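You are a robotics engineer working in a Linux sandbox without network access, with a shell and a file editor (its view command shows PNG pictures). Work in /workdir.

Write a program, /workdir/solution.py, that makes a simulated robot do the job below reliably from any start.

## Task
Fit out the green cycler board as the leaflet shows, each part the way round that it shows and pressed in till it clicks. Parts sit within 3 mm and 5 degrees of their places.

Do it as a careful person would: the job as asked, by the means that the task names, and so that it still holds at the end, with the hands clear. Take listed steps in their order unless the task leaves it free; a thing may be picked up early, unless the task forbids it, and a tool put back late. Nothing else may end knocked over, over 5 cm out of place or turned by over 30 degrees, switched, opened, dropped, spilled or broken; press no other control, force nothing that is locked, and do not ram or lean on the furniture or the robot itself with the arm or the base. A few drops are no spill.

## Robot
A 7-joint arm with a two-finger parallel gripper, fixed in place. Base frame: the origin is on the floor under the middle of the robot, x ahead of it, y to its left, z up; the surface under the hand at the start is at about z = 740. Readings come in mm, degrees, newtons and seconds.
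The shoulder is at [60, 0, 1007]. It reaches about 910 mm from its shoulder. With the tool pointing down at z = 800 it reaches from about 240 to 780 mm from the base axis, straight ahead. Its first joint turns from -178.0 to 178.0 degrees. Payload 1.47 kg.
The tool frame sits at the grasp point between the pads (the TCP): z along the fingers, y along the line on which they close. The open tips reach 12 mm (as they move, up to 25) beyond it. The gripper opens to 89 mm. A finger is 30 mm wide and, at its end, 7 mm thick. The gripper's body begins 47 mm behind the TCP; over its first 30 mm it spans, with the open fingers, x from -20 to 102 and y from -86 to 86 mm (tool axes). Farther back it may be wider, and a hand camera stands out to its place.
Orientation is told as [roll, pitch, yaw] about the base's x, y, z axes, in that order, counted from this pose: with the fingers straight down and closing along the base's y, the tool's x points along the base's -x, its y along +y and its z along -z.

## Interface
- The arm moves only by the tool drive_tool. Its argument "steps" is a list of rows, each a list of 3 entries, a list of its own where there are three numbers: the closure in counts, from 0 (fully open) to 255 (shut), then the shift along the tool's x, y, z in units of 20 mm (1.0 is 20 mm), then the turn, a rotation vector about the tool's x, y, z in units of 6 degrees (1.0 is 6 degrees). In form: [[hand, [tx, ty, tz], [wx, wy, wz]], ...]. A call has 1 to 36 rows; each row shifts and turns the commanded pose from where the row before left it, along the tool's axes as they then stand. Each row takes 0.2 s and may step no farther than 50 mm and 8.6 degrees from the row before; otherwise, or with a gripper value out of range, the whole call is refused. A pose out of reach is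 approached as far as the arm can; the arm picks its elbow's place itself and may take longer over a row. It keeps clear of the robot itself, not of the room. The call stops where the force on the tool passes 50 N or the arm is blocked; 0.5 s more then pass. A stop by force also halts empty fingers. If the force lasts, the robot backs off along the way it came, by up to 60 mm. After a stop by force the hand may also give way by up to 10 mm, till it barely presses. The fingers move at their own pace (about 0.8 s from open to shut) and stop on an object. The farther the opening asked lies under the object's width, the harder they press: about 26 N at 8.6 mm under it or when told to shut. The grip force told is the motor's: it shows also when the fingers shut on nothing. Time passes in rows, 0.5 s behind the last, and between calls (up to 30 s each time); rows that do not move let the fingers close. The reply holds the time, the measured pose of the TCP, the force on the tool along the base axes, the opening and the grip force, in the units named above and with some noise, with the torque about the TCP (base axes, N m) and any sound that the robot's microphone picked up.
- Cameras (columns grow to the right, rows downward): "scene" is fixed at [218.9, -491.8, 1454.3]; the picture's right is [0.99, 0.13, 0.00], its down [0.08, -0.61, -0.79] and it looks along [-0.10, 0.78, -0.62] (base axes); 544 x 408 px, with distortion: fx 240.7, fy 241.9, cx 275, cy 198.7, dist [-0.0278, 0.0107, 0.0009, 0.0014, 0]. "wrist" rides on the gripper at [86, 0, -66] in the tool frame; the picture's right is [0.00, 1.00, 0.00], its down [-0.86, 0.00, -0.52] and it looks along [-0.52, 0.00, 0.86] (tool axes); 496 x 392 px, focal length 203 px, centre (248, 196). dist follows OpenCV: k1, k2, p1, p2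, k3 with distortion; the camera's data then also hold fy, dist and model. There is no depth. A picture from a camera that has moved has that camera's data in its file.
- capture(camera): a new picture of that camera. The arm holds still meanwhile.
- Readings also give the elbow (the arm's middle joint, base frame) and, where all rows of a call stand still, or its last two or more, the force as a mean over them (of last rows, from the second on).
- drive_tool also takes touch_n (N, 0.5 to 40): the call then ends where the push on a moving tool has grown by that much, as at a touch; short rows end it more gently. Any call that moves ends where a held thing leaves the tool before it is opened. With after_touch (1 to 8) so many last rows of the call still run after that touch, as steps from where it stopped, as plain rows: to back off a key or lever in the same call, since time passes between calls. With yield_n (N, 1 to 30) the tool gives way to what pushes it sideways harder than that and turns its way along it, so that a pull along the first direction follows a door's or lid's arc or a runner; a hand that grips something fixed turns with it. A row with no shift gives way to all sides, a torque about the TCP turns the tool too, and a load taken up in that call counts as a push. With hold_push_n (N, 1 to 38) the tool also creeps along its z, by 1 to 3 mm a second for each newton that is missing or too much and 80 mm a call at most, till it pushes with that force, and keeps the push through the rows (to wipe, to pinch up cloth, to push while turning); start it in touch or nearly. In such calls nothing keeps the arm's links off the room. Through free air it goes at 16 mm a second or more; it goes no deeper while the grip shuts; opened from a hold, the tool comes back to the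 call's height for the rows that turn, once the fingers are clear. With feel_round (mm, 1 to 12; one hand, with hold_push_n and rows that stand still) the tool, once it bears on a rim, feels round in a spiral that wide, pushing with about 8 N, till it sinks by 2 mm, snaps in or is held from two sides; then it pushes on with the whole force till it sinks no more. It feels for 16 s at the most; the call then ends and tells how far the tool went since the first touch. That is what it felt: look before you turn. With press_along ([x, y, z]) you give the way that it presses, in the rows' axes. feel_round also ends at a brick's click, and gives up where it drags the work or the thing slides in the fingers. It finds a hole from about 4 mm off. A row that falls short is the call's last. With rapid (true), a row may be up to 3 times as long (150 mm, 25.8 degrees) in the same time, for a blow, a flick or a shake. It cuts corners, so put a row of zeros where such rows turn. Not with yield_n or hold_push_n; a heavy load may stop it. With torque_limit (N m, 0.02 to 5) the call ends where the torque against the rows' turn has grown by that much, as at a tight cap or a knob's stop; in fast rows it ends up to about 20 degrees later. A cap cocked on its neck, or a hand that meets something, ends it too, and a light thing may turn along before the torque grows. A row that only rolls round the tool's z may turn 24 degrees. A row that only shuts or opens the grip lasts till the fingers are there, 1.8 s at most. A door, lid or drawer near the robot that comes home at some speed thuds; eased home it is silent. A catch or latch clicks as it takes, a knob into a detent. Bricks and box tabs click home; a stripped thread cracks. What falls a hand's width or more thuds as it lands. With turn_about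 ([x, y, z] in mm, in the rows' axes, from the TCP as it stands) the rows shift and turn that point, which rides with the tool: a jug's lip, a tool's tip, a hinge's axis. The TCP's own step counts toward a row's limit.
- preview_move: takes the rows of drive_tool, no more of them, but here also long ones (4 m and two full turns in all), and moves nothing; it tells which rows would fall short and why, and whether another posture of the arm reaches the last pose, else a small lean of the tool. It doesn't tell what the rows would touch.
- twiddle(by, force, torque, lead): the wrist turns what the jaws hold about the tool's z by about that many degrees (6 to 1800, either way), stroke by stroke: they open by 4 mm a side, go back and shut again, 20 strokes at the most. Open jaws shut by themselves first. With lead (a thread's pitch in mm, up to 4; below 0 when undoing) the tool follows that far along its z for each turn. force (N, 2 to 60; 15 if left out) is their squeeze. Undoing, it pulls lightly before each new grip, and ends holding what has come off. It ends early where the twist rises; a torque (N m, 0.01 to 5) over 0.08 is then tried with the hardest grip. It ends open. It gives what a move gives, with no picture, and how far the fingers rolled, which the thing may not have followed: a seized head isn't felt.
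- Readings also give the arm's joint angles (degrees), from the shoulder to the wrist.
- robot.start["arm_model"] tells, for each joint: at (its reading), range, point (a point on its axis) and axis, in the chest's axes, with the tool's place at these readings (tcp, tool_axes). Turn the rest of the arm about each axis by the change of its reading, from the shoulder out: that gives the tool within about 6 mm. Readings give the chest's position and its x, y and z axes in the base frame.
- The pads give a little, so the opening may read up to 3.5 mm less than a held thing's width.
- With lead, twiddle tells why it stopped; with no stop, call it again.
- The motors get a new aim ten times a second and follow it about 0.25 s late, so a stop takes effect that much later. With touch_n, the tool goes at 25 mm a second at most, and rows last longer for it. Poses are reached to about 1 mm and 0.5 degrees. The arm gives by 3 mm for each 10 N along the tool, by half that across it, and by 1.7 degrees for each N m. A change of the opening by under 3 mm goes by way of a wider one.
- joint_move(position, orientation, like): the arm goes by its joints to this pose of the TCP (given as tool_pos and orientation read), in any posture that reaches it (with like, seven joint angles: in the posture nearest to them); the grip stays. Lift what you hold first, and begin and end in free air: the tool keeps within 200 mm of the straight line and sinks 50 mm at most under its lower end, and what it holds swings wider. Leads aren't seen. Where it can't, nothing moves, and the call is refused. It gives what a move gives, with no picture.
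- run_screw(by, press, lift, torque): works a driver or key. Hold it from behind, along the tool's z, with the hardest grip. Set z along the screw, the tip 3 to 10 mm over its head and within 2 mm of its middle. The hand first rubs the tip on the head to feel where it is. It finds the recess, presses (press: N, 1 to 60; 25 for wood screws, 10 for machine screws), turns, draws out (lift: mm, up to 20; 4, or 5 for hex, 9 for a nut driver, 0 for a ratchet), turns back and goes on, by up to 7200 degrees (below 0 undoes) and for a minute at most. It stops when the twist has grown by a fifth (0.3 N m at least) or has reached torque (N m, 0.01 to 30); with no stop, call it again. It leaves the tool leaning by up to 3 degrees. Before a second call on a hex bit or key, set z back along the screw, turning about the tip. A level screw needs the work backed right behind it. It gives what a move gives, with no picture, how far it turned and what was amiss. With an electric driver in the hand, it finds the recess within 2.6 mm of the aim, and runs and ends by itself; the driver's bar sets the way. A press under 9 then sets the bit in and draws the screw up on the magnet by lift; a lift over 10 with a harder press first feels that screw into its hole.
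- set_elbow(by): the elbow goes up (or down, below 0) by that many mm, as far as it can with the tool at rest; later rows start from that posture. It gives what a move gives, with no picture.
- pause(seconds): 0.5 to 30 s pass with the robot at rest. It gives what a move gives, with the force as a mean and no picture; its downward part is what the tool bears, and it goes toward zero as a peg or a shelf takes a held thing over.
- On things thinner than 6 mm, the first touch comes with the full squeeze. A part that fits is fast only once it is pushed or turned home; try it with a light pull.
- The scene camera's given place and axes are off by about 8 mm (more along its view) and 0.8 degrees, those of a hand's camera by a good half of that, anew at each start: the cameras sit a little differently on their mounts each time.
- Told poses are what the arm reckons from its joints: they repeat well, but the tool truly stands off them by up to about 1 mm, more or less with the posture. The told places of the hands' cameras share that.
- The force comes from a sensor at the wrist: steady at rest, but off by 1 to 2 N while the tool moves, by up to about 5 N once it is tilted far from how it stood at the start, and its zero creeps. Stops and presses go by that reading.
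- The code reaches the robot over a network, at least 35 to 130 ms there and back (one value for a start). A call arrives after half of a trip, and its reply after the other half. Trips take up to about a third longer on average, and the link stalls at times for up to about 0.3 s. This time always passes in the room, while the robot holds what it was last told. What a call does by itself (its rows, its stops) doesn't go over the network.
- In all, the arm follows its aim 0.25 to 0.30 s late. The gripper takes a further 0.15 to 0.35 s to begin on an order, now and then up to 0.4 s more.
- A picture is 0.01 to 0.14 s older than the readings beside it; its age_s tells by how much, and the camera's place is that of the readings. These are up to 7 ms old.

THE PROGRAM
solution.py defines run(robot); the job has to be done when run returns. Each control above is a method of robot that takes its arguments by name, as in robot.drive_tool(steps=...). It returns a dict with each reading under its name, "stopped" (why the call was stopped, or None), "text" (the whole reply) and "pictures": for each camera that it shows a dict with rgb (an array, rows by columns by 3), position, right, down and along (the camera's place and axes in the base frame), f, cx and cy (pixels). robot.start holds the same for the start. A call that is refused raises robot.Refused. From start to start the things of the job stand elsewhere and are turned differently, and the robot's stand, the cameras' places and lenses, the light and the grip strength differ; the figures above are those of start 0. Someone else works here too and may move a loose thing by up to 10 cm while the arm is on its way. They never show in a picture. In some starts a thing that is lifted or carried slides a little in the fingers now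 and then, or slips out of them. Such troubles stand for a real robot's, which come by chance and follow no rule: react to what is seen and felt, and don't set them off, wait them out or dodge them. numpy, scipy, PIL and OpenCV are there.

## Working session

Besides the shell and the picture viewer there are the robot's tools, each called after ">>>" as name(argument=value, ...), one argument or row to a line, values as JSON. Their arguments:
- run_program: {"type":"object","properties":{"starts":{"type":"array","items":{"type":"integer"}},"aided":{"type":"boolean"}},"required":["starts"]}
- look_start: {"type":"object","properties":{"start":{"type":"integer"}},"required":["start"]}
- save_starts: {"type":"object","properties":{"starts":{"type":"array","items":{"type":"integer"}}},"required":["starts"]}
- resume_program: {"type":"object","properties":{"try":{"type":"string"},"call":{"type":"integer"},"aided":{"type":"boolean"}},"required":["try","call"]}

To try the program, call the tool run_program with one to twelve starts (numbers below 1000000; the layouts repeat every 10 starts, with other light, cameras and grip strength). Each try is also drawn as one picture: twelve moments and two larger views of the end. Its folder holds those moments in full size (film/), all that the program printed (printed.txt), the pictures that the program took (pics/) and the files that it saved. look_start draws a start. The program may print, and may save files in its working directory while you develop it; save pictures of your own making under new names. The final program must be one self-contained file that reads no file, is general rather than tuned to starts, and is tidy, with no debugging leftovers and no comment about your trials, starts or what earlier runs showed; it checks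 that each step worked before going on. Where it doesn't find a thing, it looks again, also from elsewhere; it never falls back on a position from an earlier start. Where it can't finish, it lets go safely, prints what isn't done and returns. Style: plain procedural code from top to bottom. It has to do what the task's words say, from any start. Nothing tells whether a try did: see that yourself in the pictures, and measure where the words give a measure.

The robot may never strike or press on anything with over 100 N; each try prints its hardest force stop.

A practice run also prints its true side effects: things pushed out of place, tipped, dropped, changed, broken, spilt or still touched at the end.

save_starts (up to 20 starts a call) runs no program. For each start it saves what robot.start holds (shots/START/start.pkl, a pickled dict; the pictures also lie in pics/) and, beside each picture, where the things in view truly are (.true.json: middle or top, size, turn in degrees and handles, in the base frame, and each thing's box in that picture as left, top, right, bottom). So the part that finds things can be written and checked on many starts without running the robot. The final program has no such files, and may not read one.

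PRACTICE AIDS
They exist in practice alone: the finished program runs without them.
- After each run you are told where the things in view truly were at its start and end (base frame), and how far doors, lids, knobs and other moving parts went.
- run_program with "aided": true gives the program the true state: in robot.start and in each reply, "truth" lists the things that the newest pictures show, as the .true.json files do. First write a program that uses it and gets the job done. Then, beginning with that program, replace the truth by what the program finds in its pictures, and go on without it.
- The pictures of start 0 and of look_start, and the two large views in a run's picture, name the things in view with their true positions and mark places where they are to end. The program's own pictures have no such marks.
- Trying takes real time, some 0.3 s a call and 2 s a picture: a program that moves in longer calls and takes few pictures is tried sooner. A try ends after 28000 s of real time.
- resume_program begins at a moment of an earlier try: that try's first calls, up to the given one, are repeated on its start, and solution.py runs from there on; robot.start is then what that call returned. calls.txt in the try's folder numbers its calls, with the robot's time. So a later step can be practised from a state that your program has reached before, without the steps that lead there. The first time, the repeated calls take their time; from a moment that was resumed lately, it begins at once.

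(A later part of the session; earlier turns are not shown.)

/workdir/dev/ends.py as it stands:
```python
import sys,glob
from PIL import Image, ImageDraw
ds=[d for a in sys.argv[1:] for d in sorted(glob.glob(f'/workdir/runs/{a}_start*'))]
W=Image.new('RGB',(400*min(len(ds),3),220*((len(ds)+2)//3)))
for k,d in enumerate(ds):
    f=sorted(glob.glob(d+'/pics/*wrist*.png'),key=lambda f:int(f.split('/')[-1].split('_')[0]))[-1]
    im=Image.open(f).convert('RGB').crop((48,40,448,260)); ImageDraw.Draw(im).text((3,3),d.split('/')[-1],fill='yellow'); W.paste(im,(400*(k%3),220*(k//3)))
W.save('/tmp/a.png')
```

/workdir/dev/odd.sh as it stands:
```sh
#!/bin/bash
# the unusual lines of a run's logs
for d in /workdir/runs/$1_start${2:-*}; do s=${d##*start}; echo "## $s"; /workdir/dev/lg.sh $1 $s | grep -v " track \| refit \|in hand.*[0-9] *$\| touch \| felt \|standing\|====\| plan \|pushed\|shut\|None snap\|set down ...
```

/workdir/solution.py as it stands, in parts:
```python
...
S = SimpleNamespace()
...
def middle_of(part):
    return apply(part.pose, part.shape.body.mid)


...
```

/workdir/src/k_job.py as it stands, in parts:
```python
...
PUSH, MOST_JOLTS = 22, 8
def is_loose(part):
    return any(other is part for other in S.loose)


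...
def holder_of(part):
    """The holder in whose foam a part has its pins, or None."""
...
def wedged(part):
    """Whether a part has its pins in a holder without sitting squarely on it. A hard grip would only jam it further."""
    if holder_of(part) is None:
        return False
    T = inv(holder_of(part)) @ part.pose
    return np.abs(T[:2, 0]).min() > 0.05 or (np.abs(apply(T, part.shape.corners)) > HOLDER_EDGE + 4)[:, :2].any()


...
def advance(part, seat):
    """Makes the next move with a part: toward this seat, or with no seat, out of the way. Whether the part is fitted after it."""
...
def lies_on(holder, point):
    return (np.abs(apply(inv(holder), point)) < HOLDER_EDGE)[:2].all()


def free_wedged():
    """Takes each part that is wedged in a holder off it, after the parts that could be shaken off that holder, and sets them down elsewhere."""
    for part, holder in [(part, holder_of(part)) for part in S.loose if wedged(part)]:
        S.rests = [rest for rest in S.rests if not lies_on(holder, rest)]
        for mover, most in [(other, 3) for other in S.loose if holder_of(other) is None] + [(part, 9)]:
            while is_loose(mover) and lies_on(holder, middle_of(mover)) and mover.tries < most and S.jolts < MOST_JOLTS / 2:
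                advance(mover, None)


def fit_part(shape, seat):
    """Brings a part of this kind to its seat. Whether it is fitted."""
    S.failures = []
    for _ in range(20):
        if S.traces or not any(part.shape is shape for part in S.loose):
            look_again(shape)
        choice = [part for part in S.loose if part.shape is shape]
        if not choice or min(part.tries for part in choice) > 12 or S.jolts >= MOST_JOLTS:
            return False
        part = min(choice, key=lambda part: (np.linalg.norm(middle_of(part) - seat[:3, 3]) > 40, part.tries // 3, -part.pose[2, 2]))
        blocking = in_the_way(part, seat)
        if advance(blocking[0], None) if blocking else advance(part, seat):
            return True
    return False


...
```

```bash
cd /workdir && ls; ls runs 2>/dev/null | tail -3; cat dev/lg.sh; dev/lg.sh 071 111 | head -70
```

```text
dev
pics
runs
shots
solution.py
src
start0
071_start82
071_start98
071_start99
#!/bin/bash
# compact log: lg.sh RUN START [from-regex]
cat /workdir/runs/$1_start$2/log.txt | grep -v "changed by as much\|sank and bears.* snap\| down \[\| board \[" | sed 's/\[ */[/g; s/  */ /g; s/\. / /g; s/\.\]/]/g; s/-0 /0 /g' | cut -c1-190
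 127 #20 stock 17 29 [4.6 -0.2 7.2 -0.3 -0.4 -0.3] ['[-277 -21 0] t0 y-0', '[280 -23 0] t0 y179']
 127 #20 plan white knob 5.2 rest [332 -88 17] t2 y38 tilt 2.0 0.0 [29.8 30 ] carry 0.7 press 1.5
 164 #21 track [0 -0.1 0 0.2] c0.67 e0.53
 187 #22 in hand [0 -0.2 0.1] c0.32 e0.37 [-3.9 -0.1 4 ] c0.40 e0.24 [-5.8 -0.2 4.8] c0.41 e0.33 0.3 0 
 196 #23 track [-0.1 0 0.1 0.2] c0.46 e0.82
 203 #24 refit red knob 5 [339 -51 17] t2 y-22 c0.78 e0.54 lead 0.09
 212 #25 refit red knob 5 [339 -51 16] t3 y-157 c0.82 e0.56 lead 0.09
 224 #26 refit red knob 5 [340 -50 17] t4 y121 c0.91 e0.57 lead 0.09
 233 #27 refit red knob 5 [341 -51 16] t3 y-143 c0.89 e0.60 lead 0.09
 233 #27 plan red knob 5.2 rest [341 -51 16] t3 y-143 tilt 3.0 0.0 [30 30] carry 0.7 press 1.6
 240 #28 track [-0.2 -0.1 0 0.2] c0.82 e0.55
 262 #29 in hand [0 0.1 0 ] c0.82 e0.30 [-4.4 0 4 ] c0.89 e0.41 [-2.9 0 2.3] c0.85 e0.70 0.3 0 
 271 #30 track [0 0.1 -0.1 0.3] c0.93 e0.49
 271 #30 pinch converter [328 79 17] t1 y-86 0.5 w58 tilt 15
 286 #31 track [-1 0.6 0.8 0.3] c0.95 e0.77
 286 #31 refit converter 5 [328 79 17] t1 y-85 c0.96 e0.52 lead 0.09
 294 #31 rattle
 329 #32 refit converter 1 [312 79 18] t1 y-85 c0.83 e0.79 lead 0.10
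 337 #33 refit converter 2 [312 79 17] t1 y-85 c1.04 e0.60 lead 0.09
 348 #34 refit converter 3 [312 79 17] t1 y-85 c1.00 e0.63 lead 0.10
 357 #35 refit converter 4 [312 79 17] t1 y-85 c0.97 e0.63 lead 0.09
 357 #35 pinch converter [312 79 17] t1 y-85 0.3 w58 tilt 0
 369 #36 track [0 -0.5 0.3 0.6] c0.79 e0.73
 374 #36 rattle
 412 #37 refit converter 1 [311 79 19] t1 y-88 c0.88 e0.82 lead 0.04
 421 #38 refit converter 2 [311 79 18] t0 y-88 c1.06 e0.64 lead 0.09
 431 #39 refit converter 3 [311 79 18] t0 y-88 c1.01 e0.64 lead 0.09
 440 #40 refit converter 4 [311 79 18] t0 y-88 c0.98 e0.65 lead 0.10
 440 #40 pinch converter [311 79 18] t0 y-88 0.2 w36 tilt 0
 455 #41 track [0 -0.2 0.3 0.9] c0.90 e0.77
 468 #41 lifted [0 0 0] 36.0 [0.2 0.2 -3.7] 0.50
 474 #41 hang [0.4 -0.4 0 ] 0.0
 484 #42 refit converter 1 [310 80 18] t1 y-89 c0.89 e0.78 lead 0.06
 492 #43 refit converter 2 [309 80 17] t1 y-89 c1.07 e0.60 lead 0.09
 504 #44 refit converter 3 [309 80 17] t1 y-89 c1.02 e0.62 lead 0.10
 512 #45 refit converter 4 [309 80 17] t1 y-89 c0.97 e0.64 lead 0.09
 512 #45 pry [310 72 35] t180 y-179
 525 #45 pinch 20 80.9 [0.7 -0.4 4.4 0.8 -0.4 0.4] [-6 -0.9 15.2]
 530 #45 pinch 10 69.7 [-0.1 1.2 0.4 0.7 -0.6 0.2] [-2.4 -0.4 14.6]
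 535 #45 pinch 4 64.9 [0.4 1.4 -0.1 0.4 -0.7 0.3] [-2.8 -0.4 15.8]
 549 #46 refit converter 1 [309 76 20] t0 y-89 c0.88 e0.85 lead 0.02
 558 #47 refit converter 2 [309 76 20] t0 y-89 c1.05 e0.67 lead 0.10
 570 #48 refit converter 3 [309 75 20] t0 y-89 c1.01 e0.68 lead 0.09
 578 #49 refit converter 4 [309 76 19] t0 y-89 c0.98 e0.69 lead 0.09
 578 #49 pinch converter [309 76 19] t0 y-89 0.2 w58 tilt 0
 590 #50 track [0 -0.2 0.1 0.6] c1.23 e0.58
 603 #50 lifted [0 0 0] 58.1 [-0.2 0.5 -4.2] 0.48
 609 #50 hang [1.3 0.7 -1.4] 58.1
 665 #50 hang [0.2 -0.3 -3.6] 58.1
 721 #50 hang [0.1 -0.4 -3.2] 58.1
 753 #50 lost converter [83 -116 18] t1 y-90
 850 #68 stock 17 27 [4.6 -0.2 7.2 -0.3 -0.4 -0.3] ['[265 -22 0] t0 y175', '[-277 -21 0] t0 y-0']
 850 #68 ==== step 0 blue relay
 850 #68 plan blue relay 0.6 seat [-152 -151 11] t0 y-152 tilt 0.0 0.0 [37 37] carry 0.3 press 0.6
 886 #69 track [-0.1 0.1 -0.1 0.7] c0.94 e0.58
 886 #69 refit blue relay 5 [-152 -151 11] t1 y-151 c0.90 e0.61 lead 0.29
 908 #70 in hand [0.1 -0.4 0.1] c0.95 e0.57 [-2.5 0 4 ] c0.91 e0.31 [1.8 -0.2 -0.3] c0.99 e0.67 1.3 0 
 916 #70 touch [0.7 0.3 8.9 -0.1 0.1 -0.1] [0.5 -1.2 -0.4] 0
 919 #70 felt [0.6 0.2 -0.3 0 0.1 -0.1] [1 -0.9 0.5] 1
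 924 #71 standing [-0.1 0.1 0.1 0 ] c1.11 e0.65
 924 #71 ==== step 1 grey relay
 924 #71 plan grey relay 0.6 seat [-67 -171 10] t1 y-143 tilt 1.0 0.0 [37 37] carry 0.3 press 0.6
 931 #72 track [0.2 0.1 0.1 0.3] c1.19 e0.71
 931 #72 refit grey relay 5 [-67 -171 10] t1 y-143 c0.91 e0.65 lead 0.21
 954 #73 in hand [-0.1 -0.1 0 ] c0.23 e0.23 [-4.3 0.1 4 ] c0.19 e0.44 [-2.6 0 1.5] c0.33 e0.57 0.3 0 
 962 #73 touch [1 0.4 8.7 0 -0.1 0 ] [0.6 -2.1 -0.4] 0
 965 #73 felt [1.1 0.1 -0.5 0.3 -0.1 0.5] [1.1 -1.2 -0.1] 1
 970 #74 standing [0.1 0 0.1 -0.1] c0.60 e0.55
 970 #74 ==== step 2 grey relay
 970 #74 plan grey relay 0.8 seat [-389 -103 11] t1 y-130 tilt 1.0 0.0 [37 37] carry 0.5 press 0.8
```

```bash
cd /workdir && cat src/h_room.py src/i_look.py
```

```text
# ---------------------------------------------------------------- room for the hand

MAP_LOW, MAP_SIZE = np.array([-680, -360]), (760, 1240)
FINGER_MARGINS, BODY_MARGINS = (0.5, 1.5, 3, 5), (3, 5, 8, 12)


def height_map(things, heights):
    """A map of heights over the bench, by the square mm, with these things added."""
    heights = heights.copy()
    for shape, T in things:
        M = inv(S.board) @ T
        for piece in shape.solids:
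            corners = apply(M, corners_of(piece.mid, piece.half))[:, :2] - MAP_LOW
            low, high = (np.clip(edge, 0, MAP_SIZE[::-1]).astype(int) for edge in (corners.min(0), corners.max(0) + 2))
            x, y = np.meshgrid(np.arange(low[0], high[0]) + MAP_LOW[0], np.arange(low[1], high[1]) + MAP_LOW[1])
            sky = apply(inv(M), np.stack([x, y, np.full(x.shape, 500)], -1))
            patch = heights[low[1]:high[1], low[0]:high[0]]
            np.maximum(patch, 500 - cast(sky, np.broadcast_to(np.float32(-M[2, :3]), sky.shape), piece), out=patch)
    return heights


def widened(heights, margins):
    return np.stack([cv2.dilate(heights, np.ones((2 * int(margin) + 1,) * 2, np.uint8)) for margin in margins], -1)


def lay_ground():
    """Maps the things that stay where they are."""
    S.heights = height_map(S.fixtures + placed(S.fitted), np.zeros(MAP_SIZE, np.float32))
    S.ground_high, S.ground_low = (spread_out(S.heights, np.ones((5, 5), np.uint8)) for spread_out in (cv2.dilate, cv2.erode))
    busy = np.maximum(S.heights, S.clutter.clip(0, 100))
    S.air_for_hand, S.air_for_arm = widened(np.maximum(busy, 54), [15])[..., 0] + 10, widened(np.maximum(busy, 25 * on_bench()), [50])[..., 0] + 60


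def room_for(things):
    """The heights that the fingers and the rest of the hand must stay over, for each of their margins."""
    heights = height_map(things, S.heights)
    return SimpleNamespace(heights=heights, fingers=widened(heights, FINGER_MARGINS) + 0.8, body=widened(heights, BODY_MARGINS) + np.float32(BODY_MARGINS),
                           clutter=S.clutter)


def shell(x, y, z, step):
    """Points on the faces of the block that spans these three ranges."""
    axes = [np.linspace(low, high, int(np.ceil(abs(high - low) / step)) + 1) for low, high in (x, y, z)]
    points = np.stack(np.meshgrid(*axes), -1).reshape(-1, 3)
    return points[((points == points.min(0)) | (points == points.max(0))).any(1)]


def finger_points(opening, step):
    y, z = opening / 2, fingertip(opening)
    one = np.vstack([shell((-15, 15), (y, y + 6.3), (z, z - 15), step), shell((-15, 15), (y, y + 6.3), (z - 20, z - 40), 2 * step),
                     shell((-8.5, 8.5), (y + 7, y + 14), (z - 11.5, z - 42), 2 * step)])
    return np.vstack([one, one * (1, -1, 1)])


def body_points(opening):
    links = np.array([(x, *(np.multiply(a, 1 - t) + np.multiply(b, t))) for wide, outline in finger_outlines(opening)[2:] for x in (-wide, 0, wide)
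                      for a, b in zip(outline[:3], outline[1:4]) for t in (0, 0.25, 0.5, 0.75)])
    return np.vstack([links, links * (1, -1, 1), PALM])


PALM = np.vstack([shell((-22, 22), (-50, 50), (-47, -48), 14), shell((-28, 28), (-50, 50), (-85, -86), 14), shell((-35, 35), (-50, 50), (-120, -150), 25),
                  shell((-56, -28), (-16, 16), (-83, -125), 16), shell((68, 106), (-13, 13), (-62, -110), 14), shell((35, 68), (-13, 13), (-105, -130), 26),
                  [(45 * np.cos(a), 45 * np.sin(a), z) for a in np.arange(12) * np.pi / 6 for z in range(-190, -300, -25)]])


def depths_in(levels, tools, points):
    """For each pose of the tool, how deep these points of it reach into a map of heights, or into each of a stack of maps."""
    places = apply(np.float32(inv(S.board) @ tools), points)
    cells = (places[..., :2] - MAP_LOW + 0.5).astype(int)
    heights = levels[cells[..., 1].clip(0, MAP_SIZE[0] - 1), cells[..., 0].clip(0, MAP_SIZE[1] - 1)]
    return (heights - places[..., 2].reshape(places.shape[:2] + (1,) * (levels.ndim - 2))).max(1, initial=-1e6)


def crowding(room, tools, opening, step=3.0):
    """For each pose of the hand: 0 with room to spare, more the nearer it comes to things, infinite where it would touch them."""
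    fingers, body = finger_points(opening, step), body_points(opening)
    near = np.hstack([depths_in(room.fingers, tools, fingers), depths_in(room.body, tools, body)]) > 0
    unsure = depths_in(room.clutter, tools, fingers).clip(0) / 12 + (depths_in(room.clutter, tools, body) + 5).clip(0) / 4
    return np.where(near[:, 0] | near[:, 4], np.inf, near @ (0, 1.2, 0.5, 0.2, 0, 0.6, 0.3, 0.15) + unsure)


def arm_depths(joints):
    """For each posture, how far the wrist and the forearm are too low over what lies under them."""
    points = forward(joints)[1]
    return np.max([depths_in(S.air_for_arm, np.array([shift(place) for place in points[:, 5] + t * (points[:, 3] - points[:, 5])]), np.zeros((1, 3)))
                   for t in (0, 0.25, 0.5)], 0)


def hand_and_load():
    """Points that outline the hand and what it holds, in the tool's frame."""
    load = [apply(S.load, S.held.shape.corners)] if S.held else []
    return np.vstack([finger_points(S.opening, 99), finger_points(np.interp(S.closure, COUNTS[::-1], OPENINGS[::-1]), 99), body_points(OPENINGS[-1]), *load])


def aloft(tool):
    """A pose straight above this one, in which the hand and what it holds are clear of the parts on the bench and on the board."""
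    return shift(0, 0, max(0, S.board[2, 3] + 76 - apply(tool, hand_and_load())[:, 2].min())) @ tool


def upright(tool, share):
    """A pose with this share of its lean taken out."""
    return shift(tool[:3, 3]) @ turn(np.cross(tool[:3, 2], -UP) + 1e-9, share * tilt_of(tool)) @ pose(tool[:3, :3])


def porches(tool, joints):
    """Ways from a pose to where the arm can swing: straight up, then perhaps forward, away from the leaflet, and upright.
    Each with its length, its poses, and the posture at its end."""
    ways, outline = [], hand_and_load()
    clutter, back = widened(S.clutter.clip(0, 100), [10])[..., 0] + 10, apply(inv(S.board), tool[:3, 3])[1]
    for forth in np.unique((back - np.array([300, 90, 20, -50, -120])).clip(0)):
        line = np.array([shift(-t * S.board[:3, 1]) @ aloft(tool) for t in np.linspace(0, forth, 12)])
        least = depths_in(clutter, line, outline).max().clip(0)
        for higher, share in itertools.product((0, 30, 80), (0, 0.5, 1) if tilt_of(tool) > 15 else (0,)):
            over, front = shift(0, 0, least + higher) @ line[[0, -1]]
            ways.append((forth + 1.5 * higher + 200 * share, [over, front, upright(front, share)]))
    ends, good = solve_joints(np.array([poses[-1] for _, poses in ways]), np.tile(joints, (len(ways), 1)), 20)
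    return [SimpleNamespace(length=length, poses=poses, joints=end) for (length, poses), end, fine in zip(ways, ends, good) if fine]


def pass_through(poses):
    """Takes the tool through these poses, leaving out those that it is at already. Whether it came to the last."""
    steps = [pose_after for before, pose_after in zip([S.tool, *poses], poses) if not alike(before, pose_after, 1.5)]
    if steps:
        move(*steps)
    return alike(S.tool, poses[-1], 3)


def can_swing(start, end):
    """Whether the arm stays well clear of everything as it goes by its joints from one posture to another."""
    joints = np.linspace(start, end, 8 + int(np.abs(end - start).max() / 0.06))
    return depths_in(S.air_for_hand, forward(joints)[0], hand_and_load()).max() < 0 and arm_depths(joints).max() < 0


def alike(one, other, within):
    return np.linalg.norm((one - other)[:3, 3]) < within and angle_between(one, other) < within


def swing_across(goal, joints):
    """Goes by the joints to a pose, in shorter stages where a long one is refused, and by rows where a short one is. Whether it got there."""
    left, refusals = 1 + int(np.abs(joints - S.joints).max() / 2.1), 0
    while left:
        posture = S.joints + (joints - S.joints) / left
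        tool = goal if left == 1 else forward(posture[None])[0][0]
        try:
            stopped = swing(tool, posture)["stopped"]
        except S.robot.Refused:
            note("refused", left, np.degrees(S.joints).round(), np.degrees(posture).round())  #DEV
            refusals += 1
            if refusals < 5 and np.abs(posture - S.joints).max() > 0.3:
                left *= 2
                continue
            stopped = move(tool, stride=5, touch_n=12)["stopped"] or not can_swing(S.joints, joints)
        if stopped:
            return False
        left -= 1
    return True


def route(outs, ins):
    """The shortest way out and way in between which the arm can swing, if need be by way of a high, plain posture."""
    pairs = sorted(itertools.product(outs, ins), key=lambda pair: pair[0].length + pair[1].length)
    for out, into in pairs:
        if out.length + into.length < 330 and can_swing(out.joints, into.joints):
            return out, [], into
    if pairs:
        ends = np.array([end.joints for end in pairs[0]])
        high = np.r_[bearing_of(forward(ends)[0]).mean(), np.radians((-15, 0, 115, 0, 80)), ends[:, 6].mean()]
        out, into = (next((end for end in sorted(some, key=lambda end: end.length) if can_swing(end.joints, high)), None) for some in (outs, ins))
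        if out and into:
            return out, [high], into
    return None, [], None


def unfold():
    """Takes the tool up, to the front and upright, out of a posture from which the arm cannot swing."""
    over, (x, y, _) = aloft(S.tool), apply(inv(S.board), S.tool[:3, 3])
    front = shift(S.board[:3, 1] * min(-40 - y, 0) + 30 * UP) @ over
    note("unfold", np.degrees(S.joints).round())  #DEV
    pass_through([over, front, pose(upright(over, 1)[:3, :3], apply(S.board, (np.clip(x, -250, 250), -40, 240)))])


def can_follow(goal):
    return "every row is in reach" in S.robot.preview_move(steps=rows_through([goal], 10))["text"]


def sidestep():
    """Where the arm cannot take the tool straight up, leads it up slantwise. Whether it did."""
    outward = np.r_[unit(S.tool[:2, 3] - S.arm.points[0, :2]), 0]
    for degrees in () if can_follow(shift(30 * UP) @ S.tool) else (0, 180, 90, -90):
        goal = shift(apply(turn("z", degrees), 40 * outward) + 20 * UP) @ S.tool
        if can_follow(goal):
            note("sidestep", degrees)  #DEV
            return not move(goal, stride=5, touch_n=6)["stopped"]
    return False


def travel(goal, joints=None):
    """Takes the tool up, across and down to a pose. Whether it got there."""
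    if np.linalg.norm((S.tool - goal)[:2, 3]) < 12 and angle_between(S.tool, goal) < 12:
        return pass_through([goal])
    ins, S.stopped = porches(goal, postures(goal[None])[0][0] if joints is None else joints), ""
    for _ in range(6 if ins else 0):
        start, outs = S.tool, porches(S.tool, S.joints)
        for out in outs:
            out.joints = S.joints if alike(out.poses[-1], S.tool, 2) else out.joints
        out, high, into = route(outs, ins)
        if out is None and S.tool[2, 3] < S.board[2, 3] + 220:
            unfold()
        elif out and pass_through(out.poses) and can_swing(S.joints, [*high, into.joints][0]):
            arrived = all(swing_across(forward(posture[None])[0][0], posture) for posture in high) and swing_across(into.poses[-1], into.joints)
            if out.length + into.length > 200 or high or np.abs(S.joints - into.joints).max() > 0.3: note("way", round(out.length), round(into.length), "high" * len(high), np.degrees(S.joints - into.joints).round())  #DEV
            return arrived and pass_through([*into.poses[::-1], goal])
        if S.stopped or (alike(S.tool, start, 3) and not sidestep()):
            break
    note("no way", spot(S.tool), spot(goal))  #DEV
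    return False


# ---------------------------------------------------------------- looking

SURVEY = ((130, -140, 160), (280, -140, 30), (380, -90, 180), (380, 70, 60), (290, 190, 90), (280, 170, 200), (200, 0, -60), (-30, -140, 0),
          (-200, -140, 120), (-200, 20, 0), (-290, 190, 70), (-310, 190, -60), (-410, 90, 180), (-400, -60, 60), (-360, -140, 200))
SLIDE = 4.0


def on_board(x, y, z=0.0):
    return apply(S.board, (x, y, z))


def slanted(bearing, degrees):
    """A direction that is this far off straight down, toward a bearing in the board's frame."""
    return (S.board @ turn("z", bearing) @ turn("y", -degrees))[:3, :3] @ -UP


def viewpoints(target, way, distance, room, floor):
    """Poses of the hand, with their postures, from which the camera looks at a target along about this way; best first."""
    bearing = np.degrees(np.arctan2(target[1], target[0]))
    tools, costs = [], []
    for lean in (0, 15, 30, 45):
        for roll in range(0, 360, 15):
            R = (turn("z", bearing) @ turn("y", -lean) @ turn("z", roll))[:3, :3] @ FINGERS_DOWN
            for slant in (8, 20, 32):
                sight = R @ (-np.sin(np.radians(slant)), 0, np.cos(np.radians(slant)))
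                tool = pose(R, target - distance * sight - R @ CAMERA_IN_TOOL)
                tools.append(shift(0, 0, max(0, S.board[2, 3] + floor - tool[2, 3])) @ tool)
                sight = unit(target - apply(tools[-1], CAMERA_IN_TOOL))
                costs.append(np.degrees(np.arccos(min(sight @ way, 1))) / 10 + lean / 30 + abs(slant - 26) / 30 + (tools[-1] - tool)[2, 3] / 30)
    tools = np.array(tools)
    costs = costs + 3 * crowding(room, shift(0, 0, -12) @ tools, OPENINGS[-1], 10)
    order = np.argsort(costs)
    for chunk in np.array_split(order[np.isfinite(costs[order])], 8):
        if len(chunk):
            joints, good = postures(tools[chunk])
            yield from zip(tools[chunk][good], joints[good])


def look_at(target, way, distance, floor):
    """A view of a place, taken with the tool at least this high over the bench; None if the arm finds no way to take one."""
    room = room_for(placed(S.loose))
    aim_opening(OPENINGS[-1])
    for tool, joints in itertools.islice(viewpoints(target, way, distance, room, floor), 6):
        if travel(tool, joints):
            return photograph()
    return None


def looks_at(target, ways, distance, floor):
    return [stage(view) for view in (look_at(target, slanted(*way), distance, floor) for way in ways) if view is not None]


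def survey(turned):
    """Views of the whole bench round the board."""
    return [view for x, y, bearing in SURVEY for view in looks_at(on_board(x, y, 10), [(bearing + turned, 20)], 215, 130)]


def furnish(board, holders):
    S.board, S.holders = board, holders
    S.fixtures = [(BOARD, board)] + [(shape, board @ place) for shape, place in BACKDROP] + [(HOLDER, T) for T in holders]
    lay_ground()


def find_board(start):
    """Finds the board, and the hand camera's true place by looking at the board from several sides. Gives those views."""
    scene = start["pictures"]["scene"]
    views = [view_of(start["pictures"]["wrist"]),
             SimpleNamespace(rgb=scene["rgb"], f=scene["f"], centre=np.array([scene["cx"], scene["cy"]]) - 0.5, cam=camera_pose(scene),
                             lens=scene.get("dist"), depth=np.full(scene["rgb"].shape[:2], 1e6, np.float32))]
    for _ in range(3):
        furnish(search_board(views, BENCH_HEIGHT, S.tool[:2, 3], 460, 5)[0], [])
        fresh = [look_at(on_board(0, -5, 22), slanted(*way), 190, 90) for way in ((90, 5), (0, 38), (180, 38), (-90, 30), (70, 35))]
        fits = [(view, *board_in_view(view, S.board)) for view in fresh if view is not None]
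        good = [(view, board) for view, board, share in fits if share > 0.35]
        if len(good) >= 3:
            board, S.mount = calibrate(*zip(*good), BENCH_HEIGHT)
            furnish(board, [])
            return [stage(view) for view, _ in good]
        views += [view for view, _, _ in fits]
    return None


def rest_of(part):
    return [other for other in S.loose + S.fitted if other is not part]


def close_views(views, part):
    return views_round(views, part.shape, middle_of(part), part.shape.body.half.max() + 20, placed(rest_of(part)))


def lose(part):
    """Strikes a part off the lists, to be looked for round where it last was."""
    S.loose, S.fitted = ([other for other in parts if other is not part] for parts in (S.loose, S.fitted))
    S.traces.append(middle_of(part))
    note("lost", part.shape.name, spot(part.pose))  #DEV


def borne_out(part, view):
    """How well a view bears out that a part is where it was; 0 if it shows too little of that place."""
    borne, shown = colour_fit(close_views([view], part), part.shape, part.pose[None], False)
    return borne[0] / shown[0] if shown[0] > 1.2 * np.prod(part.shape.body.half) ** (2 / 3) else 0


def gone(part, view):
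    """Whether a view clearly shows something else where a part was."""
    return borne_out(part, view) < -0.35


def review(view):
    """Strikes off the loose parts that should be in plain sight in a view and are not."""
    for part in list(S.loose):
        pixel, depth = project(view, apply(inv(view.cam), middle_of(part)))
        if in_picture(view, pixel, depth, 60) and depth < 240 and gone(part, view):
            lose(part)


def look_again(wanted):
    """Looks for missing parts: round where they last were, then, if the wanted kind is not found there, all over the bench."""
    traces, S.traces = S.traces, []
    for trace in traces:
        if missing():
            x, y = np.clip(apply(inv(S.board), trace)[:2], *np.transpose(BENCH) + [[30], [-30]])
            views = looks_at(on_board(x, y, 10), [(20, 22), (160, 22), (-90, 15)], 230, 130)
            for view in views:
                review(view)
            take_stock(views, np.clip([(x - 160, x + 160), (y - 160, y + 160)], *np.transpose(BENCH)[:, :, None]), 0.72)
    for turned in (90, 0):
        if not any(part.shape is wanted for part in S.loose):
            views = survey(turned) + looks_at(on_board(0, 0, 22), [(turned, 20), (turned + 180, 20)], 200, 110)
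            for view in views:
                review(view)
            take_stock(views, BENCH, 0.55)
    S.traces = []


def refit(part, views):
    """Works a part's pose out anew from these views, whichever way up."""
    vars(part).update(vars(locate(views, part.shape, middle_of(part), placed(rest_of(part)), [part.pose])), views=views)
    note("refit", part.shape.name, len(views), spot(part.pose), "c%.2f e%.2f lead %.2f" % (part.colour, part.edges, part.lead))  #DEV


def examine(part):
    """Looks at a part from nearby, from more sides as long as its pose is in doubt. Whether it is the part that it was taken for."""
    first, views = np.degrees(np.arctan2(*(inv(S.board) @ part.pose)[1::-1, 2])) if abs(part.pose[2, 2]) < 0.8 else 20, []
    before = middle_of(part)
    for n, bearing in enumerate((180, 0, 90, 270)):
        if (part.sure > 0.78 and part.lead > 0.1 and n != 1) or (n == 3 and part.sure < 0.6):
            break
        views += looks_at(middle_of(part), [(first + bearing, 40)], 145, 70)
        if views and gone(part, views[-1]):
            lose(part)
            return False
        refit(part, views + best_views(part.views, middle_of(part), 5 - len(views)) if n == 0 else best_views(views + part.views[n:], middle_of(part), 5))
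    if part.sure < 0.6:
        S.mistakes += [(part.shape, before), (part.shape, middle_of(part))]
        lose(part)
    return part.sure >= 0.6


def stiffness(mm, degrees):
    """Weights that hold a fit to a pose by about this much, along and about each axis of a part."""
    return np.diag(np.r_[np.ones(3) / np.square(mm), np.ones(3) / np.radians(degrees) ** 2])


def track(part, view):
    """Fits a part's pose to one more view, close to where it was. Whether that view bears it out."""
    views = close_views([view], part)
    if not views or gone(part, view):
        return False
    fit = judge(views, part.shape, refine(views, part.shape, part.pose[None], [4, 3, 2, 2, 2], (part.pose, stiffness(0.6, 1.2))))
    note("track", np.r_[(fit.pose - part.pose)[:3, 3], angle_between(fit.pose, part.pose)].round(1), "c%.2f e%.2f" % (fit.colour, fit.edges))  #DEV
    keep_fit(view, fit)  #DEV
    if fit.sure < 0.62:
        return False
    part.pose, part.views = fit.pose, [view] + part.views[:4]
    return True


def fit_in_hand(part, view, grip):
    """Sees how a held part sits between the pads, and gives the tool's pose in the part's frame. As one view tells little along its line of
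    sight, it gives two, the likelier first: as taken, and slid a little toward the fingertips. For a part that has slid far it gives a rough one."""
    shape, due, axes = part.shape, view.tool @ inv(grip), np.kron(np.eye(2), grip[:3, :3])
    part.pose = due
    views, (x, y, z), middle = close_views([view], part), view.tool[:3, :3].T, shift(middle_of(part))

    def fit_near(T, starts, mm, degrees):
        return judge(views, shape, refine(views, shape, np.array(starts), [3, 3, 2, 2, 2], (T, axes @ stiffness(mm, degrees) @ axes.T)))

    out = shift(SLIDE * z) @ due
    held = fit_near(due, [due], (0.25, 0.7, 0.25), (0.3, 1, 0.3))
    slid = fit_near(out, [shift(a * x) @ out for a in (-4, -1, 2, 5)], (2, 0.7, 0.2), (0.3, 1.2, 0.3))
    Ts = np.array([shift(a * x + b * z) @ middle @ turn(y, c) @ inv(middle) @ due for a in (-6, 0, 6) for b in (0, 5, 10) for c in (-30, -15, 0, 15, 30)])
    Ts = climb(views, shape, best_of(views, shape, Ts, 10, True), [2, 1.5, 1], np.array([np.r_[x, 0, 0, 0], np.r_[z, 0, 0, 0], np.r_[0, 0, 0, y]]))
    far = fit_near(out, Ts, (10, 0.7, 10), (0.3, 30, 0.3))
    aside = np.linalg.norm(np.cross(middle_of(slid) - middle[:3, 3], unit(middle[:3, 3] - view.cam[:3, 3])))
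    fit = slid if aside > 1.4 and slid.edges + slid.colour / 3 > held.edges + held.colour / 3 + 0.05 else held
    fit = far if far.colour > max(held.colour, slid.colour) + 0.7 else fit
    note("in hand", *["%s c%.2f e%.2f" % (((middle_of(f) - middle[:3, 3]) @ view.tool[:3, :3]).round(1), f.colour, f.edges) for f in (held, slid, far)], "%.1f" % aside, "%.0f" % angle_between(fit.pose, due), "far" if fit is far else "slid" if fit is slid else "")  #DEV
    keep_fit(view, fit)  #DEV
    keep_due(view, due)  #DEV
    part.pose, S.load = fit.pose, inv(view.tool) @ fit.pose
    return [inv(one.pose) @ view.tool for one in ([far] if fit is far else [slid, held] if fit is slid else [held, slid])]


def board_here(view):
    """The board's pose as this view has it."""
    near = cut(view, None, None, placed(S.loose + S.fitted))
    return refine([near], BOARD, S.board[None], [3, 2, 2], (S.board, stiffness((1, 1, 0.2), (0.02, 0.02, 0.05))))[0]
```

```bash
cd /workdir && python - <<'E'
import sys
sys.path.insert(0,'dev')
s=open('src/k_job.py').read()
a=s.index('def free_wedged():'); b=s.index('def fit_part(')
new='''def free_wedged():
    """Takes each part that is wedged in a holder out of it, after moving away the parts that could be shaken off that holder."""
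    for part, holder in [(part, holder_of(part)) for part in S.loose if wedged(part)]:
        rests, S.rests = S.rests, [rest for rest in S.rests if not lies_on(holder, rest)]
        for rider in [other for other in S.loose if holder_of(other) is None]:
            while is_loose(rider) and lies_on(holder, middle_of(rider)) and rider.tries < 3 and S.jolts < MOST_JOLTS / 2:
                advance(rider, None)
        S.rests = rests
        while is_loose(part) and holder_of(part) is not None and part.tries < 9 and S.jolts < MOST_JOLTS / 2:
            advance(part, None)


'''
open('src/k_job.py','w').write(s[:a]+new+s[b:])
E
cat dev/dbg.sh dev/final.sh; dev/dbg.sh; python -m py_compile solution.py && echo ok
```

```text
#!/bin/bash
cd /workdir; dev/build.sh; cp dev/sol.py solution.py; python -c "import ast;ast.parse(open('solution.py').read())"; python -m pyflakes solution.py 2>/dev/null
#!/bin/bash
cd /workdir; cat src/*.py | grep -v '#DEV$' > solution.py; python -c "import solution"; wc -l solution.py
ok
```

>>> run_program(
  starts=[121,131,123,133,120],
)

```text
start 121: the program ran to its end; ended at 1972 s after 1248 calls; force stops 0; side effects: none; picture: runs/072_start121/film.png
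truly, at the start (base frame, mm): blue relay middle [334.0, 633.0, 758.0], turned 33.0 degrees; red fuse middle [397.0, 209.0, 744.0], turned -90.0 degrees; terminal block middle [775.0, 19.0, 753.0], turned -172.0 degrees; grey relay middle [145.0, 472.0, 758.0], turned -175.0 degrees; yellow fuse middle [377.0, 254.0, 748.0], turned -26.0 degrees; terminal block middle [369.0, 157.0, 753.0], turned -145.0 degrees; grey relay middle [325.0, 197.0, 758.0], turned 172.0 degrees; blue fuse middle [377.0, 395.0, 748.0], turned -168.0 degrees; terminal block middle [431.0, 139.0, 753.0], turned -72.0 degrees; blue relay middle [279.0, 271.0, 758.0], turned 164.0 degrees; terminal block middle [493.0, 94.0, 753.0], turned -147.0 degrees; converter module middle [781.0, 95.0, 760.0], turned -131.0 degrees; display module middle [508.0, 16.0, 750.0], turned -59.0 degrees; red knob middle [698.0, -6.0, 765.0], turned -10.0 degrees; white knob middle [665.0, -25.0, 765.0], turned -27.0 degrees; heat sink middle [809.0, 202.0, 751.0], turned 104.0 degrees
truly, at the end (base frame, mm): blue relay middle [436.0, 391.0, 776.0], turned -45.0 degrees; red fuse middle [399.0, 353.0, 774.0], turned 135.0 degrees; terminal block middle [472.0, 214.0, 771.0], turned -44.0 degrees; grey relay middle [507.0, 320.0, 776.0], turned -45.0 degrees; yellow fuse middle [434.0, 318.0, 774.0], turned 135.0 degrees; terminal block middle [401.0, 285.0, 771.0], turned -45.0 degrees; grey relay middle [472.0, 356.0, 776.0], turned -45.0 degrees; blue fuse middle [470.0, 283.0, 774.0], turned 135.0 degrees; terminal block middle [366.0, 320.0, 771.0], turned -45.0 degrees; blue relay middle [542.0, 285.0, 776.0], turned -45.0 degrees; green fuse middle [505.0, 247.0, 774.0], turned -45.0 degrees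; terminal block middle [436.0, 250.0, 771.0], turned -45.0 degrees; converter module middle [600.0, 230.0, 768.0], turned -45.0 degrees; display module middle [563.0, 192.0, 768.0], turned -45.0 degrees; red knob middle [512.0, 177.0, 772.0], turned -95.0 degrees; white knob middle [547.0, 141.0, 772.0], turned 4.0 degrees

start 131: the program ran to its end; ended at 1626 s after 1024 calls; force stops 0; side effects: none; picture: runs/072_start131/film.png
truly, at the start (base frame, mm): blue relay middle [334.0, 633.0, 758.0], turned 33.0 degrees; red fuse middle [397.0, 209.0, 744.0], turned -90.0 degrees; terminal block middle [775.0, 19.0, 753.0], turned -172.0 degrees; grey relay middle [145.0, 472.0, 758.0], turned -175.0 degrees; yellow fuse middle [377.0, 254.0, 748.0], turned -26.0 degrees; terminal block middle [369.0, 157.0, 753.0], turned -145.0 degrees; grey relay middle [325.0, 197.0, 758.0], turned 172.0 degrees; blue fuse middle [377.0, 395.0, 748.0], turned -168.0 degrees; terminal block middle [431.0, 139.0, 753.0], turned -72.0 degrees; blue relay middle [279.0, 271.0, 758.0], turned 164.0 degrees; green fuse middle [384.0, 544.0, 744.0], turned -112.0 degrees; terminal block middle [493.0, 94.0, 753.0], turned -147.0 degrees; converter module middle [781.0, 95.0, 760.0], turned -131.0 degrees; display module middle [508.0, 16.0, 750.0], turned -59.0 degrees; red knob middle [698.0, -6.0, 765.0], turned -10.0 degrees; white knob middle [665.0, -25.0, 765.0], turned -27.0 degrees
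truly, at the end (base frame, mm): blue relay middle [436.0, 391.0, 776.0], turned -45.0 degrees; red fuse middle [399.0, 353.0, 774.0], turned 135.0 degrees; terminal block middle [401.0, 285.0, 771.0], turned -45.0 degrees; grey relay middle [507.0, 320.0, 776.0], turned -45.0 degrees; yellow fuse middle [434.0, 318.0, 774.0], turned 135.0 degrees; terminal block middle [436.0, 250.0, 771.0], turned -45.0 degrees; grey relay middle [472.0, 356.0, 776.0], turned -45.0 degrees; blue fuse middle [470.0, 283.0, 774.0], turned 135.0 degrees; terminal block middle [366.0, 320.0, 771.0], turned -46.0 degrees; blue relay middle [542.0, 285.0, 776.0], turned -45.0 degrees; green fuse middle [505.0, 247.0, 774.0], turned -45.0 degrees; terminal block middle [472.0, 214.0, 771.0], turned -45.0 degrees; converter module middle [600.0, 230.0, 768.0], turned -45.0 degrees; display module middle [563.0, 192.0, 768.0], turned -45.0 degrees; red knob middle [512.0, 177.0, 772.0], turned 26.0 degrees; white knob middle [547.0, 141.0, 772.0], turned 178.0 degrees

start 123: the program ran to its end; ended at 1197 s after 809 calls; force stops 0; side effects: none; picture: runs/072_start123/film.png
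truly, at the start (base frame, mm): blue relay middle [375.0, 102.0, 758.0], turned 56.0 degrees; red fuse middle [491.0, 11.0, 744.0], turned 126.0 degrees; terminal block middle [812.0, -152.0, 753.0], turned -60.0 degrees; grey relay middle [455.0, 446.0, 758.0], turned -4.0 degrees; yellow fuse middle [324.0, 128.0, 744.0], turned 139.0 degrees; terminal block middle [531.0, -34.0, 753.0], turned -20.0 degrees; grey relay middle [221.0, 229.0, 758.0], turned 134.0 degrees; blue fuse middle [386.0, 206.0, 747.0], turned -24.0 degrees; terminal block middle [598.0, -133.0, 753.0], turned 30.0 degrees; blue relay middle [263.0, 190.0, 758.0], turned -151.0 degrees; green fuse middle [431.0, 56.0, 744.0], turned 109.0 degrees; terminal block middle [728.0, 40.0, 748.0], turned -127.0 degrees; converter module middle [769.0, 3.0, 760.0], turned -45.0 degrees; display module middle [916.0, 63.0, 750.0], turned 143.0 degrees; red knob middle [568.0, -73.0, 748.0], turned -167.0 degrees; white knob middle [631.0, -172.0, 748.0], turned 58.0 degrees
truly, at the end (base frame, mm): blue relay middle [507.0, 250.0, 776.0], turned -45.0 degrees; red fuse middle [470.0, 212.0, 774.0], turned 135.0 degrees; terminal block middle [472.0, 144.0, 771.0], turned -45.0 degrees; grey relay middle [542.0, 214.0, 776.0], turned -45.0 degrees; yellow fuse middle [505.0, 177.0, 774.0], turned 135.0 degrees; terminal block middle [436.0, 179.0, 771.0], turned -45.0 degrees; grey relay middle [578.0, 179.0, 776.0], turned -45.0 degrees; blue fuse middle [540.0, 141.0, 774.0], turned 135.0 degrees; terminal block middle [507.0, 108.0, 771.0], turned -45.0 degrees; blue relay middle [613.0, 144.0, 776.0], turned -45.0 degrees; green fuse middle [576.0, 106.0, 774.0], turned 135.0 degrees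; terminal block middle [542.0, 73.0, 771.0], turned -45.0 degrees; converter module middle [671.0, 88.0, 768.0], turned -45.0 degrees; display module middle [633.0, 51.0, 769.0], turned -45.0 degrees; red knob middle [583.0, 35.0, 772.0], turned 80.0 degrees; white knob middle [618.0, 0.0, 772.0], turned -27.0 degrees

start 133: the program ran to its end; ended at 1254 s after 839 calls; force stops 0; side effects: none; picture: runs/072_start133/film.png
truly, at the start (base frame, mm): blue relay middle [375.0, 102.0, 758.0], turned 56.0 degrees; red fuse middle [491.0, 11.0, 744.0], turned 126.0 degrees; terminal block middle [812.0, -152.0, 753.0], turned -60.0 degrees; grey relay middle [455.0, 446.0, 758.0], turned -4.0 degrees; yellow fuse middle [324.0, 128.0, 744.0], turned 139.0 degrees; terminal block middle [531.0, -34.0, 753.0], turned -20.0 degrees; grey relay middle [221.0, 229.0, 758.0], turned 134.0 degrees; blue fuse middle [386.0, 206.0, 747.0], turned -24.0 degrees; terminal block middle [598.0, -133.0, 753.0], turned 30.0 degrees; blue relay middle [263.0, 190.0, 758.0], turned -151.0 degrees; green fuse middle [431.0, 56.0, 744.0], turned 109.0 degrees; terminal block middle [728.0, 40.0, 748.0], turned -127.0 degrees; converter module middle [769.0, 3.0, 760.0], turned -45.0 degrees; display module middle [916.0, 63.0, 750.0], turned 143.0 degrees; red knob middle [568.0, -73.0, 748.0], turned -167.0 degrees; white knob middle [631.0, -172.0, 748.0], turned 58.0 degrees
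truly, at the end (base frame, mm): blue relay middle [507.0, 249.0, 776.0], turned -44.0 degrees; red fuse middle [470.0, 212.0, 774.0], turned 135.0 degrees; terminal block middle [472.0, 144.0, 771.0], turned -45.0 degrees; grey relay middle [542.0, 214.0, 776.0], turned -44.0 degrees; yellow fuse middle [505.0, 177.0, 774.0], turned 135.0 degrees; terminal block middle [436.0, 179.0, 771.0], turned -44.0 degrees; grey relay middle [577.0, 179.0, 776.0], turned -45.0 degrees; blue fuse middle [540.0, 142.0, 774.0], turned 135.0 degrees; terminal block middle [507.0, 108.0, 771.0], turned -44.0 degrees; blue relay middle [613.0, 143.0, 776.0], turned -44.0 degrees; green fuse middle [576.0, 106.0, 774.0], turned 135.0 degrees; terminal block middle [542.0, 73.0, 771.0], turned -44.0 degrees; converter module middle [671.0, 88.0, 768.0], turned -45.0 degrees; display module middle [634.0, 51.0, 768.0], turned -45.0 degrees; red knob middle [583.0, 35.0, 772.0], turned 49.0 degrees; white knob middle [618.0, 0.0, 772.0], turned 82.0 degrees

start 120: the program ran to its end; ended at 1375 s after 887 calls; force stops 0; side effects: none; picture: runs/072_start120/film.png
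truly, at the start (base frame, mm): blue relay middle [356.0, 183.0, 758.0], turned -150.0 degrees; red fuse middle [298.0, 560.0, 744.0], turned 23.0 degrees; terminal block middle [413.0, 34.0, 753.0], turned -2.0 degrees; grey relay middle [234.0, 299.0, 758.0], turned 116.0 degrees; yellow fuse middle [429.0, 125.0, 747.0], turned -2.0 degrees; terminal block middle [702.0, 127.0, 751.0], turned -126.0 degrees; grey relay middle [269.0, 182.0, 758.0], turned 54.0 degrees; blue fuse middle [343.0, 646.0, 744.0], turned 179.0 degrees; terminal block middle [772.0, 214.0, 753.0], turned 15.0 degrees; blue relay middle [363.0, 563.0, 758.0], turned 97.0 degrees; green fuse middle [78.0, 477.0, 744.0], turned -49.0 degrees; terminal block middle [259.0, 251.0, 753.0], turned 84.0 degrees; converter module middle [623.0, 112.0, 760.0], turned -48.0 degrees; display module middle [371.0, 89.0, 750.0], turned 111.0 degrees; red knob middle [387.0, 237.0, 764.0], turned 146.0 degrees; white knob middle [399.0, 321.0, 764.0], turned -23.0 degrees
truly, at the end (base frame, mm): blue relay middle [365.0, 391.0, 776.0], turned -45.0 degrees; red fuse middle [328.0, 353.0, 774.0], turned -45.0 degrees; terminal block middle [330.0, 285.0, 771.0], turned -45.0 degrees; grey relay middle [401.0, 356.0, 776.0], turned -45.0 degrees; yellow fuse middle [363.0, 318.0, 774.0], turned 135.0 degrees; terminal block middle [401.0, 214.0, 771.0], turned -45.0 degrees; grey relay middle [436.0, 321.0, 776.0], turned -45.0 degrees; blue fuse middle [399.0, 283.0, 774.0], turned 135.0 degrees; terminal block middle [366.0, 250.0, 771.0], turned -45.0 degrees; blue relay middle [472.0, 285.0, 776.0], turned -45.0 degrees; green fuse middle [434.0, 247.0, 774.0], turned 135.0 degrees; terminal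 block middle [295.0, 320.0, 771.0], turned -45.0 degrees; converter module middle [530.0, 230.0, 768.0], turned -45.0 degrees; display module middle [492.0, 192.0, 769.0], turned -45.0 degrees; red knob middle [441.0, 177.0, 772.0], turned 60.0 degrees; white knob middle [477.0, 141.0, 772.0], turned 106.0 degrees
```

```bash
cd /workdir; python dev/ends.py 072; for s in 121 131 123 133 120; do echo "== $s"; cat runs/072_start$s/printed.txt | tail -3; dev/odd.sh 072 $s 25; done
```

```text
== 121
## 121
 331 #37 unfold [7 78 1 17 -1 85 -60]
 346 #38 rattle
 430 #43 rattle
 527 #49 pry [322 72 35] t180 y-176
 543 #49 pinch 20 80.8 [-0.5 -0.7 4.3 0.7 -0.4 0 ] [-6.3 -1 14.5]
 548 #49 pinch 10 70.0 [-1 0.8 0.6 0.3 -0.5 -0.1] [-2.8 1 15.8]
 553 #49 pinch 4 64.8 [-1.1 1.3 0 0.2 -0.4 -0.1] [-1.7 0.2 13.1]
 645 #56 pry [322 70 35] t180 y-178
 657 #56 pinch 20 80.8 [0 0.2 4.3 1 -0.3 0.2] [-6.2 -0.8 14.6]
 662 #56 pinch 10 70.0 [-1 2 0.6 0.5 -0.4 -0.2] [0.7 0.6 11.6]
 667 #56 pinch 4 65.5 [0.2 3.2 0 0.4 -0.4 -0.2] [0.7 3 12.5]
1970 #159 checked 17 17
1972 #159 end; cpu 167 fitted 17
== 131
## 131
 320 #33 rattle
 387 #37 rattle
1005 #87 in hand [0 0.3 0 ] c-0.14 e0.18 [0 0.5 3.9] c0.61 e0.64 [-1.6 0.3 4.1] c0.79 e0.86 2.9 0 slid
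1386 #114 in hand [0.3 -0.3 0.2] c0.10 e0.31 [1.8 0 4.1] c1.22 e0.37 [7.1 0 5.4] c0.35 e0.48 3.8 0 slid
1624 #134 checked 17 17
1626 #134 end; cpu 146 fitted 17
== 123
## 123
 469 #41 pinch blue fuse [-182 -62 4] t90 y7 1.2 w21 tilt 0
 494 #43 in hand [0 0 0] c0.21 e0.03 [-0.9 0 4 ] c0.06 e0.16 [-6.8 0 3.6] c0.68 e0.28 2.1 0 slid
 963 #78 pressed on [-0.7 -0.3 0.2 -0.2 0 0.1] [-10.3 -0.7 19.5] 14 13
1196 #98 checked 17 17
1197 #98 end; cpu 112 fitted 17
== 133
## 133
 451 #39 > stopped in row 1: the held thing left the tool None [-0.9 -2.3 1.5] 20.9
 475 #41 pinch blue fuse [-182 -63 4] t90 y8 1.9 w21 tilt 15
 992 #80 in hand [0.3 0 0.2] c2.05 e0.47 [-1.3 -0.1 4 ] c2.37 e0.46 [-8 0.1 5.9] c2.11 e0.36 1.6 1 slid
1252 #102 checked 17 17
1254 #102 end; cpu 134 fitted 17
== 120
## 120
1374 #107 checked 17 17
1375 #107 end; cpu 129 fitted 17
```

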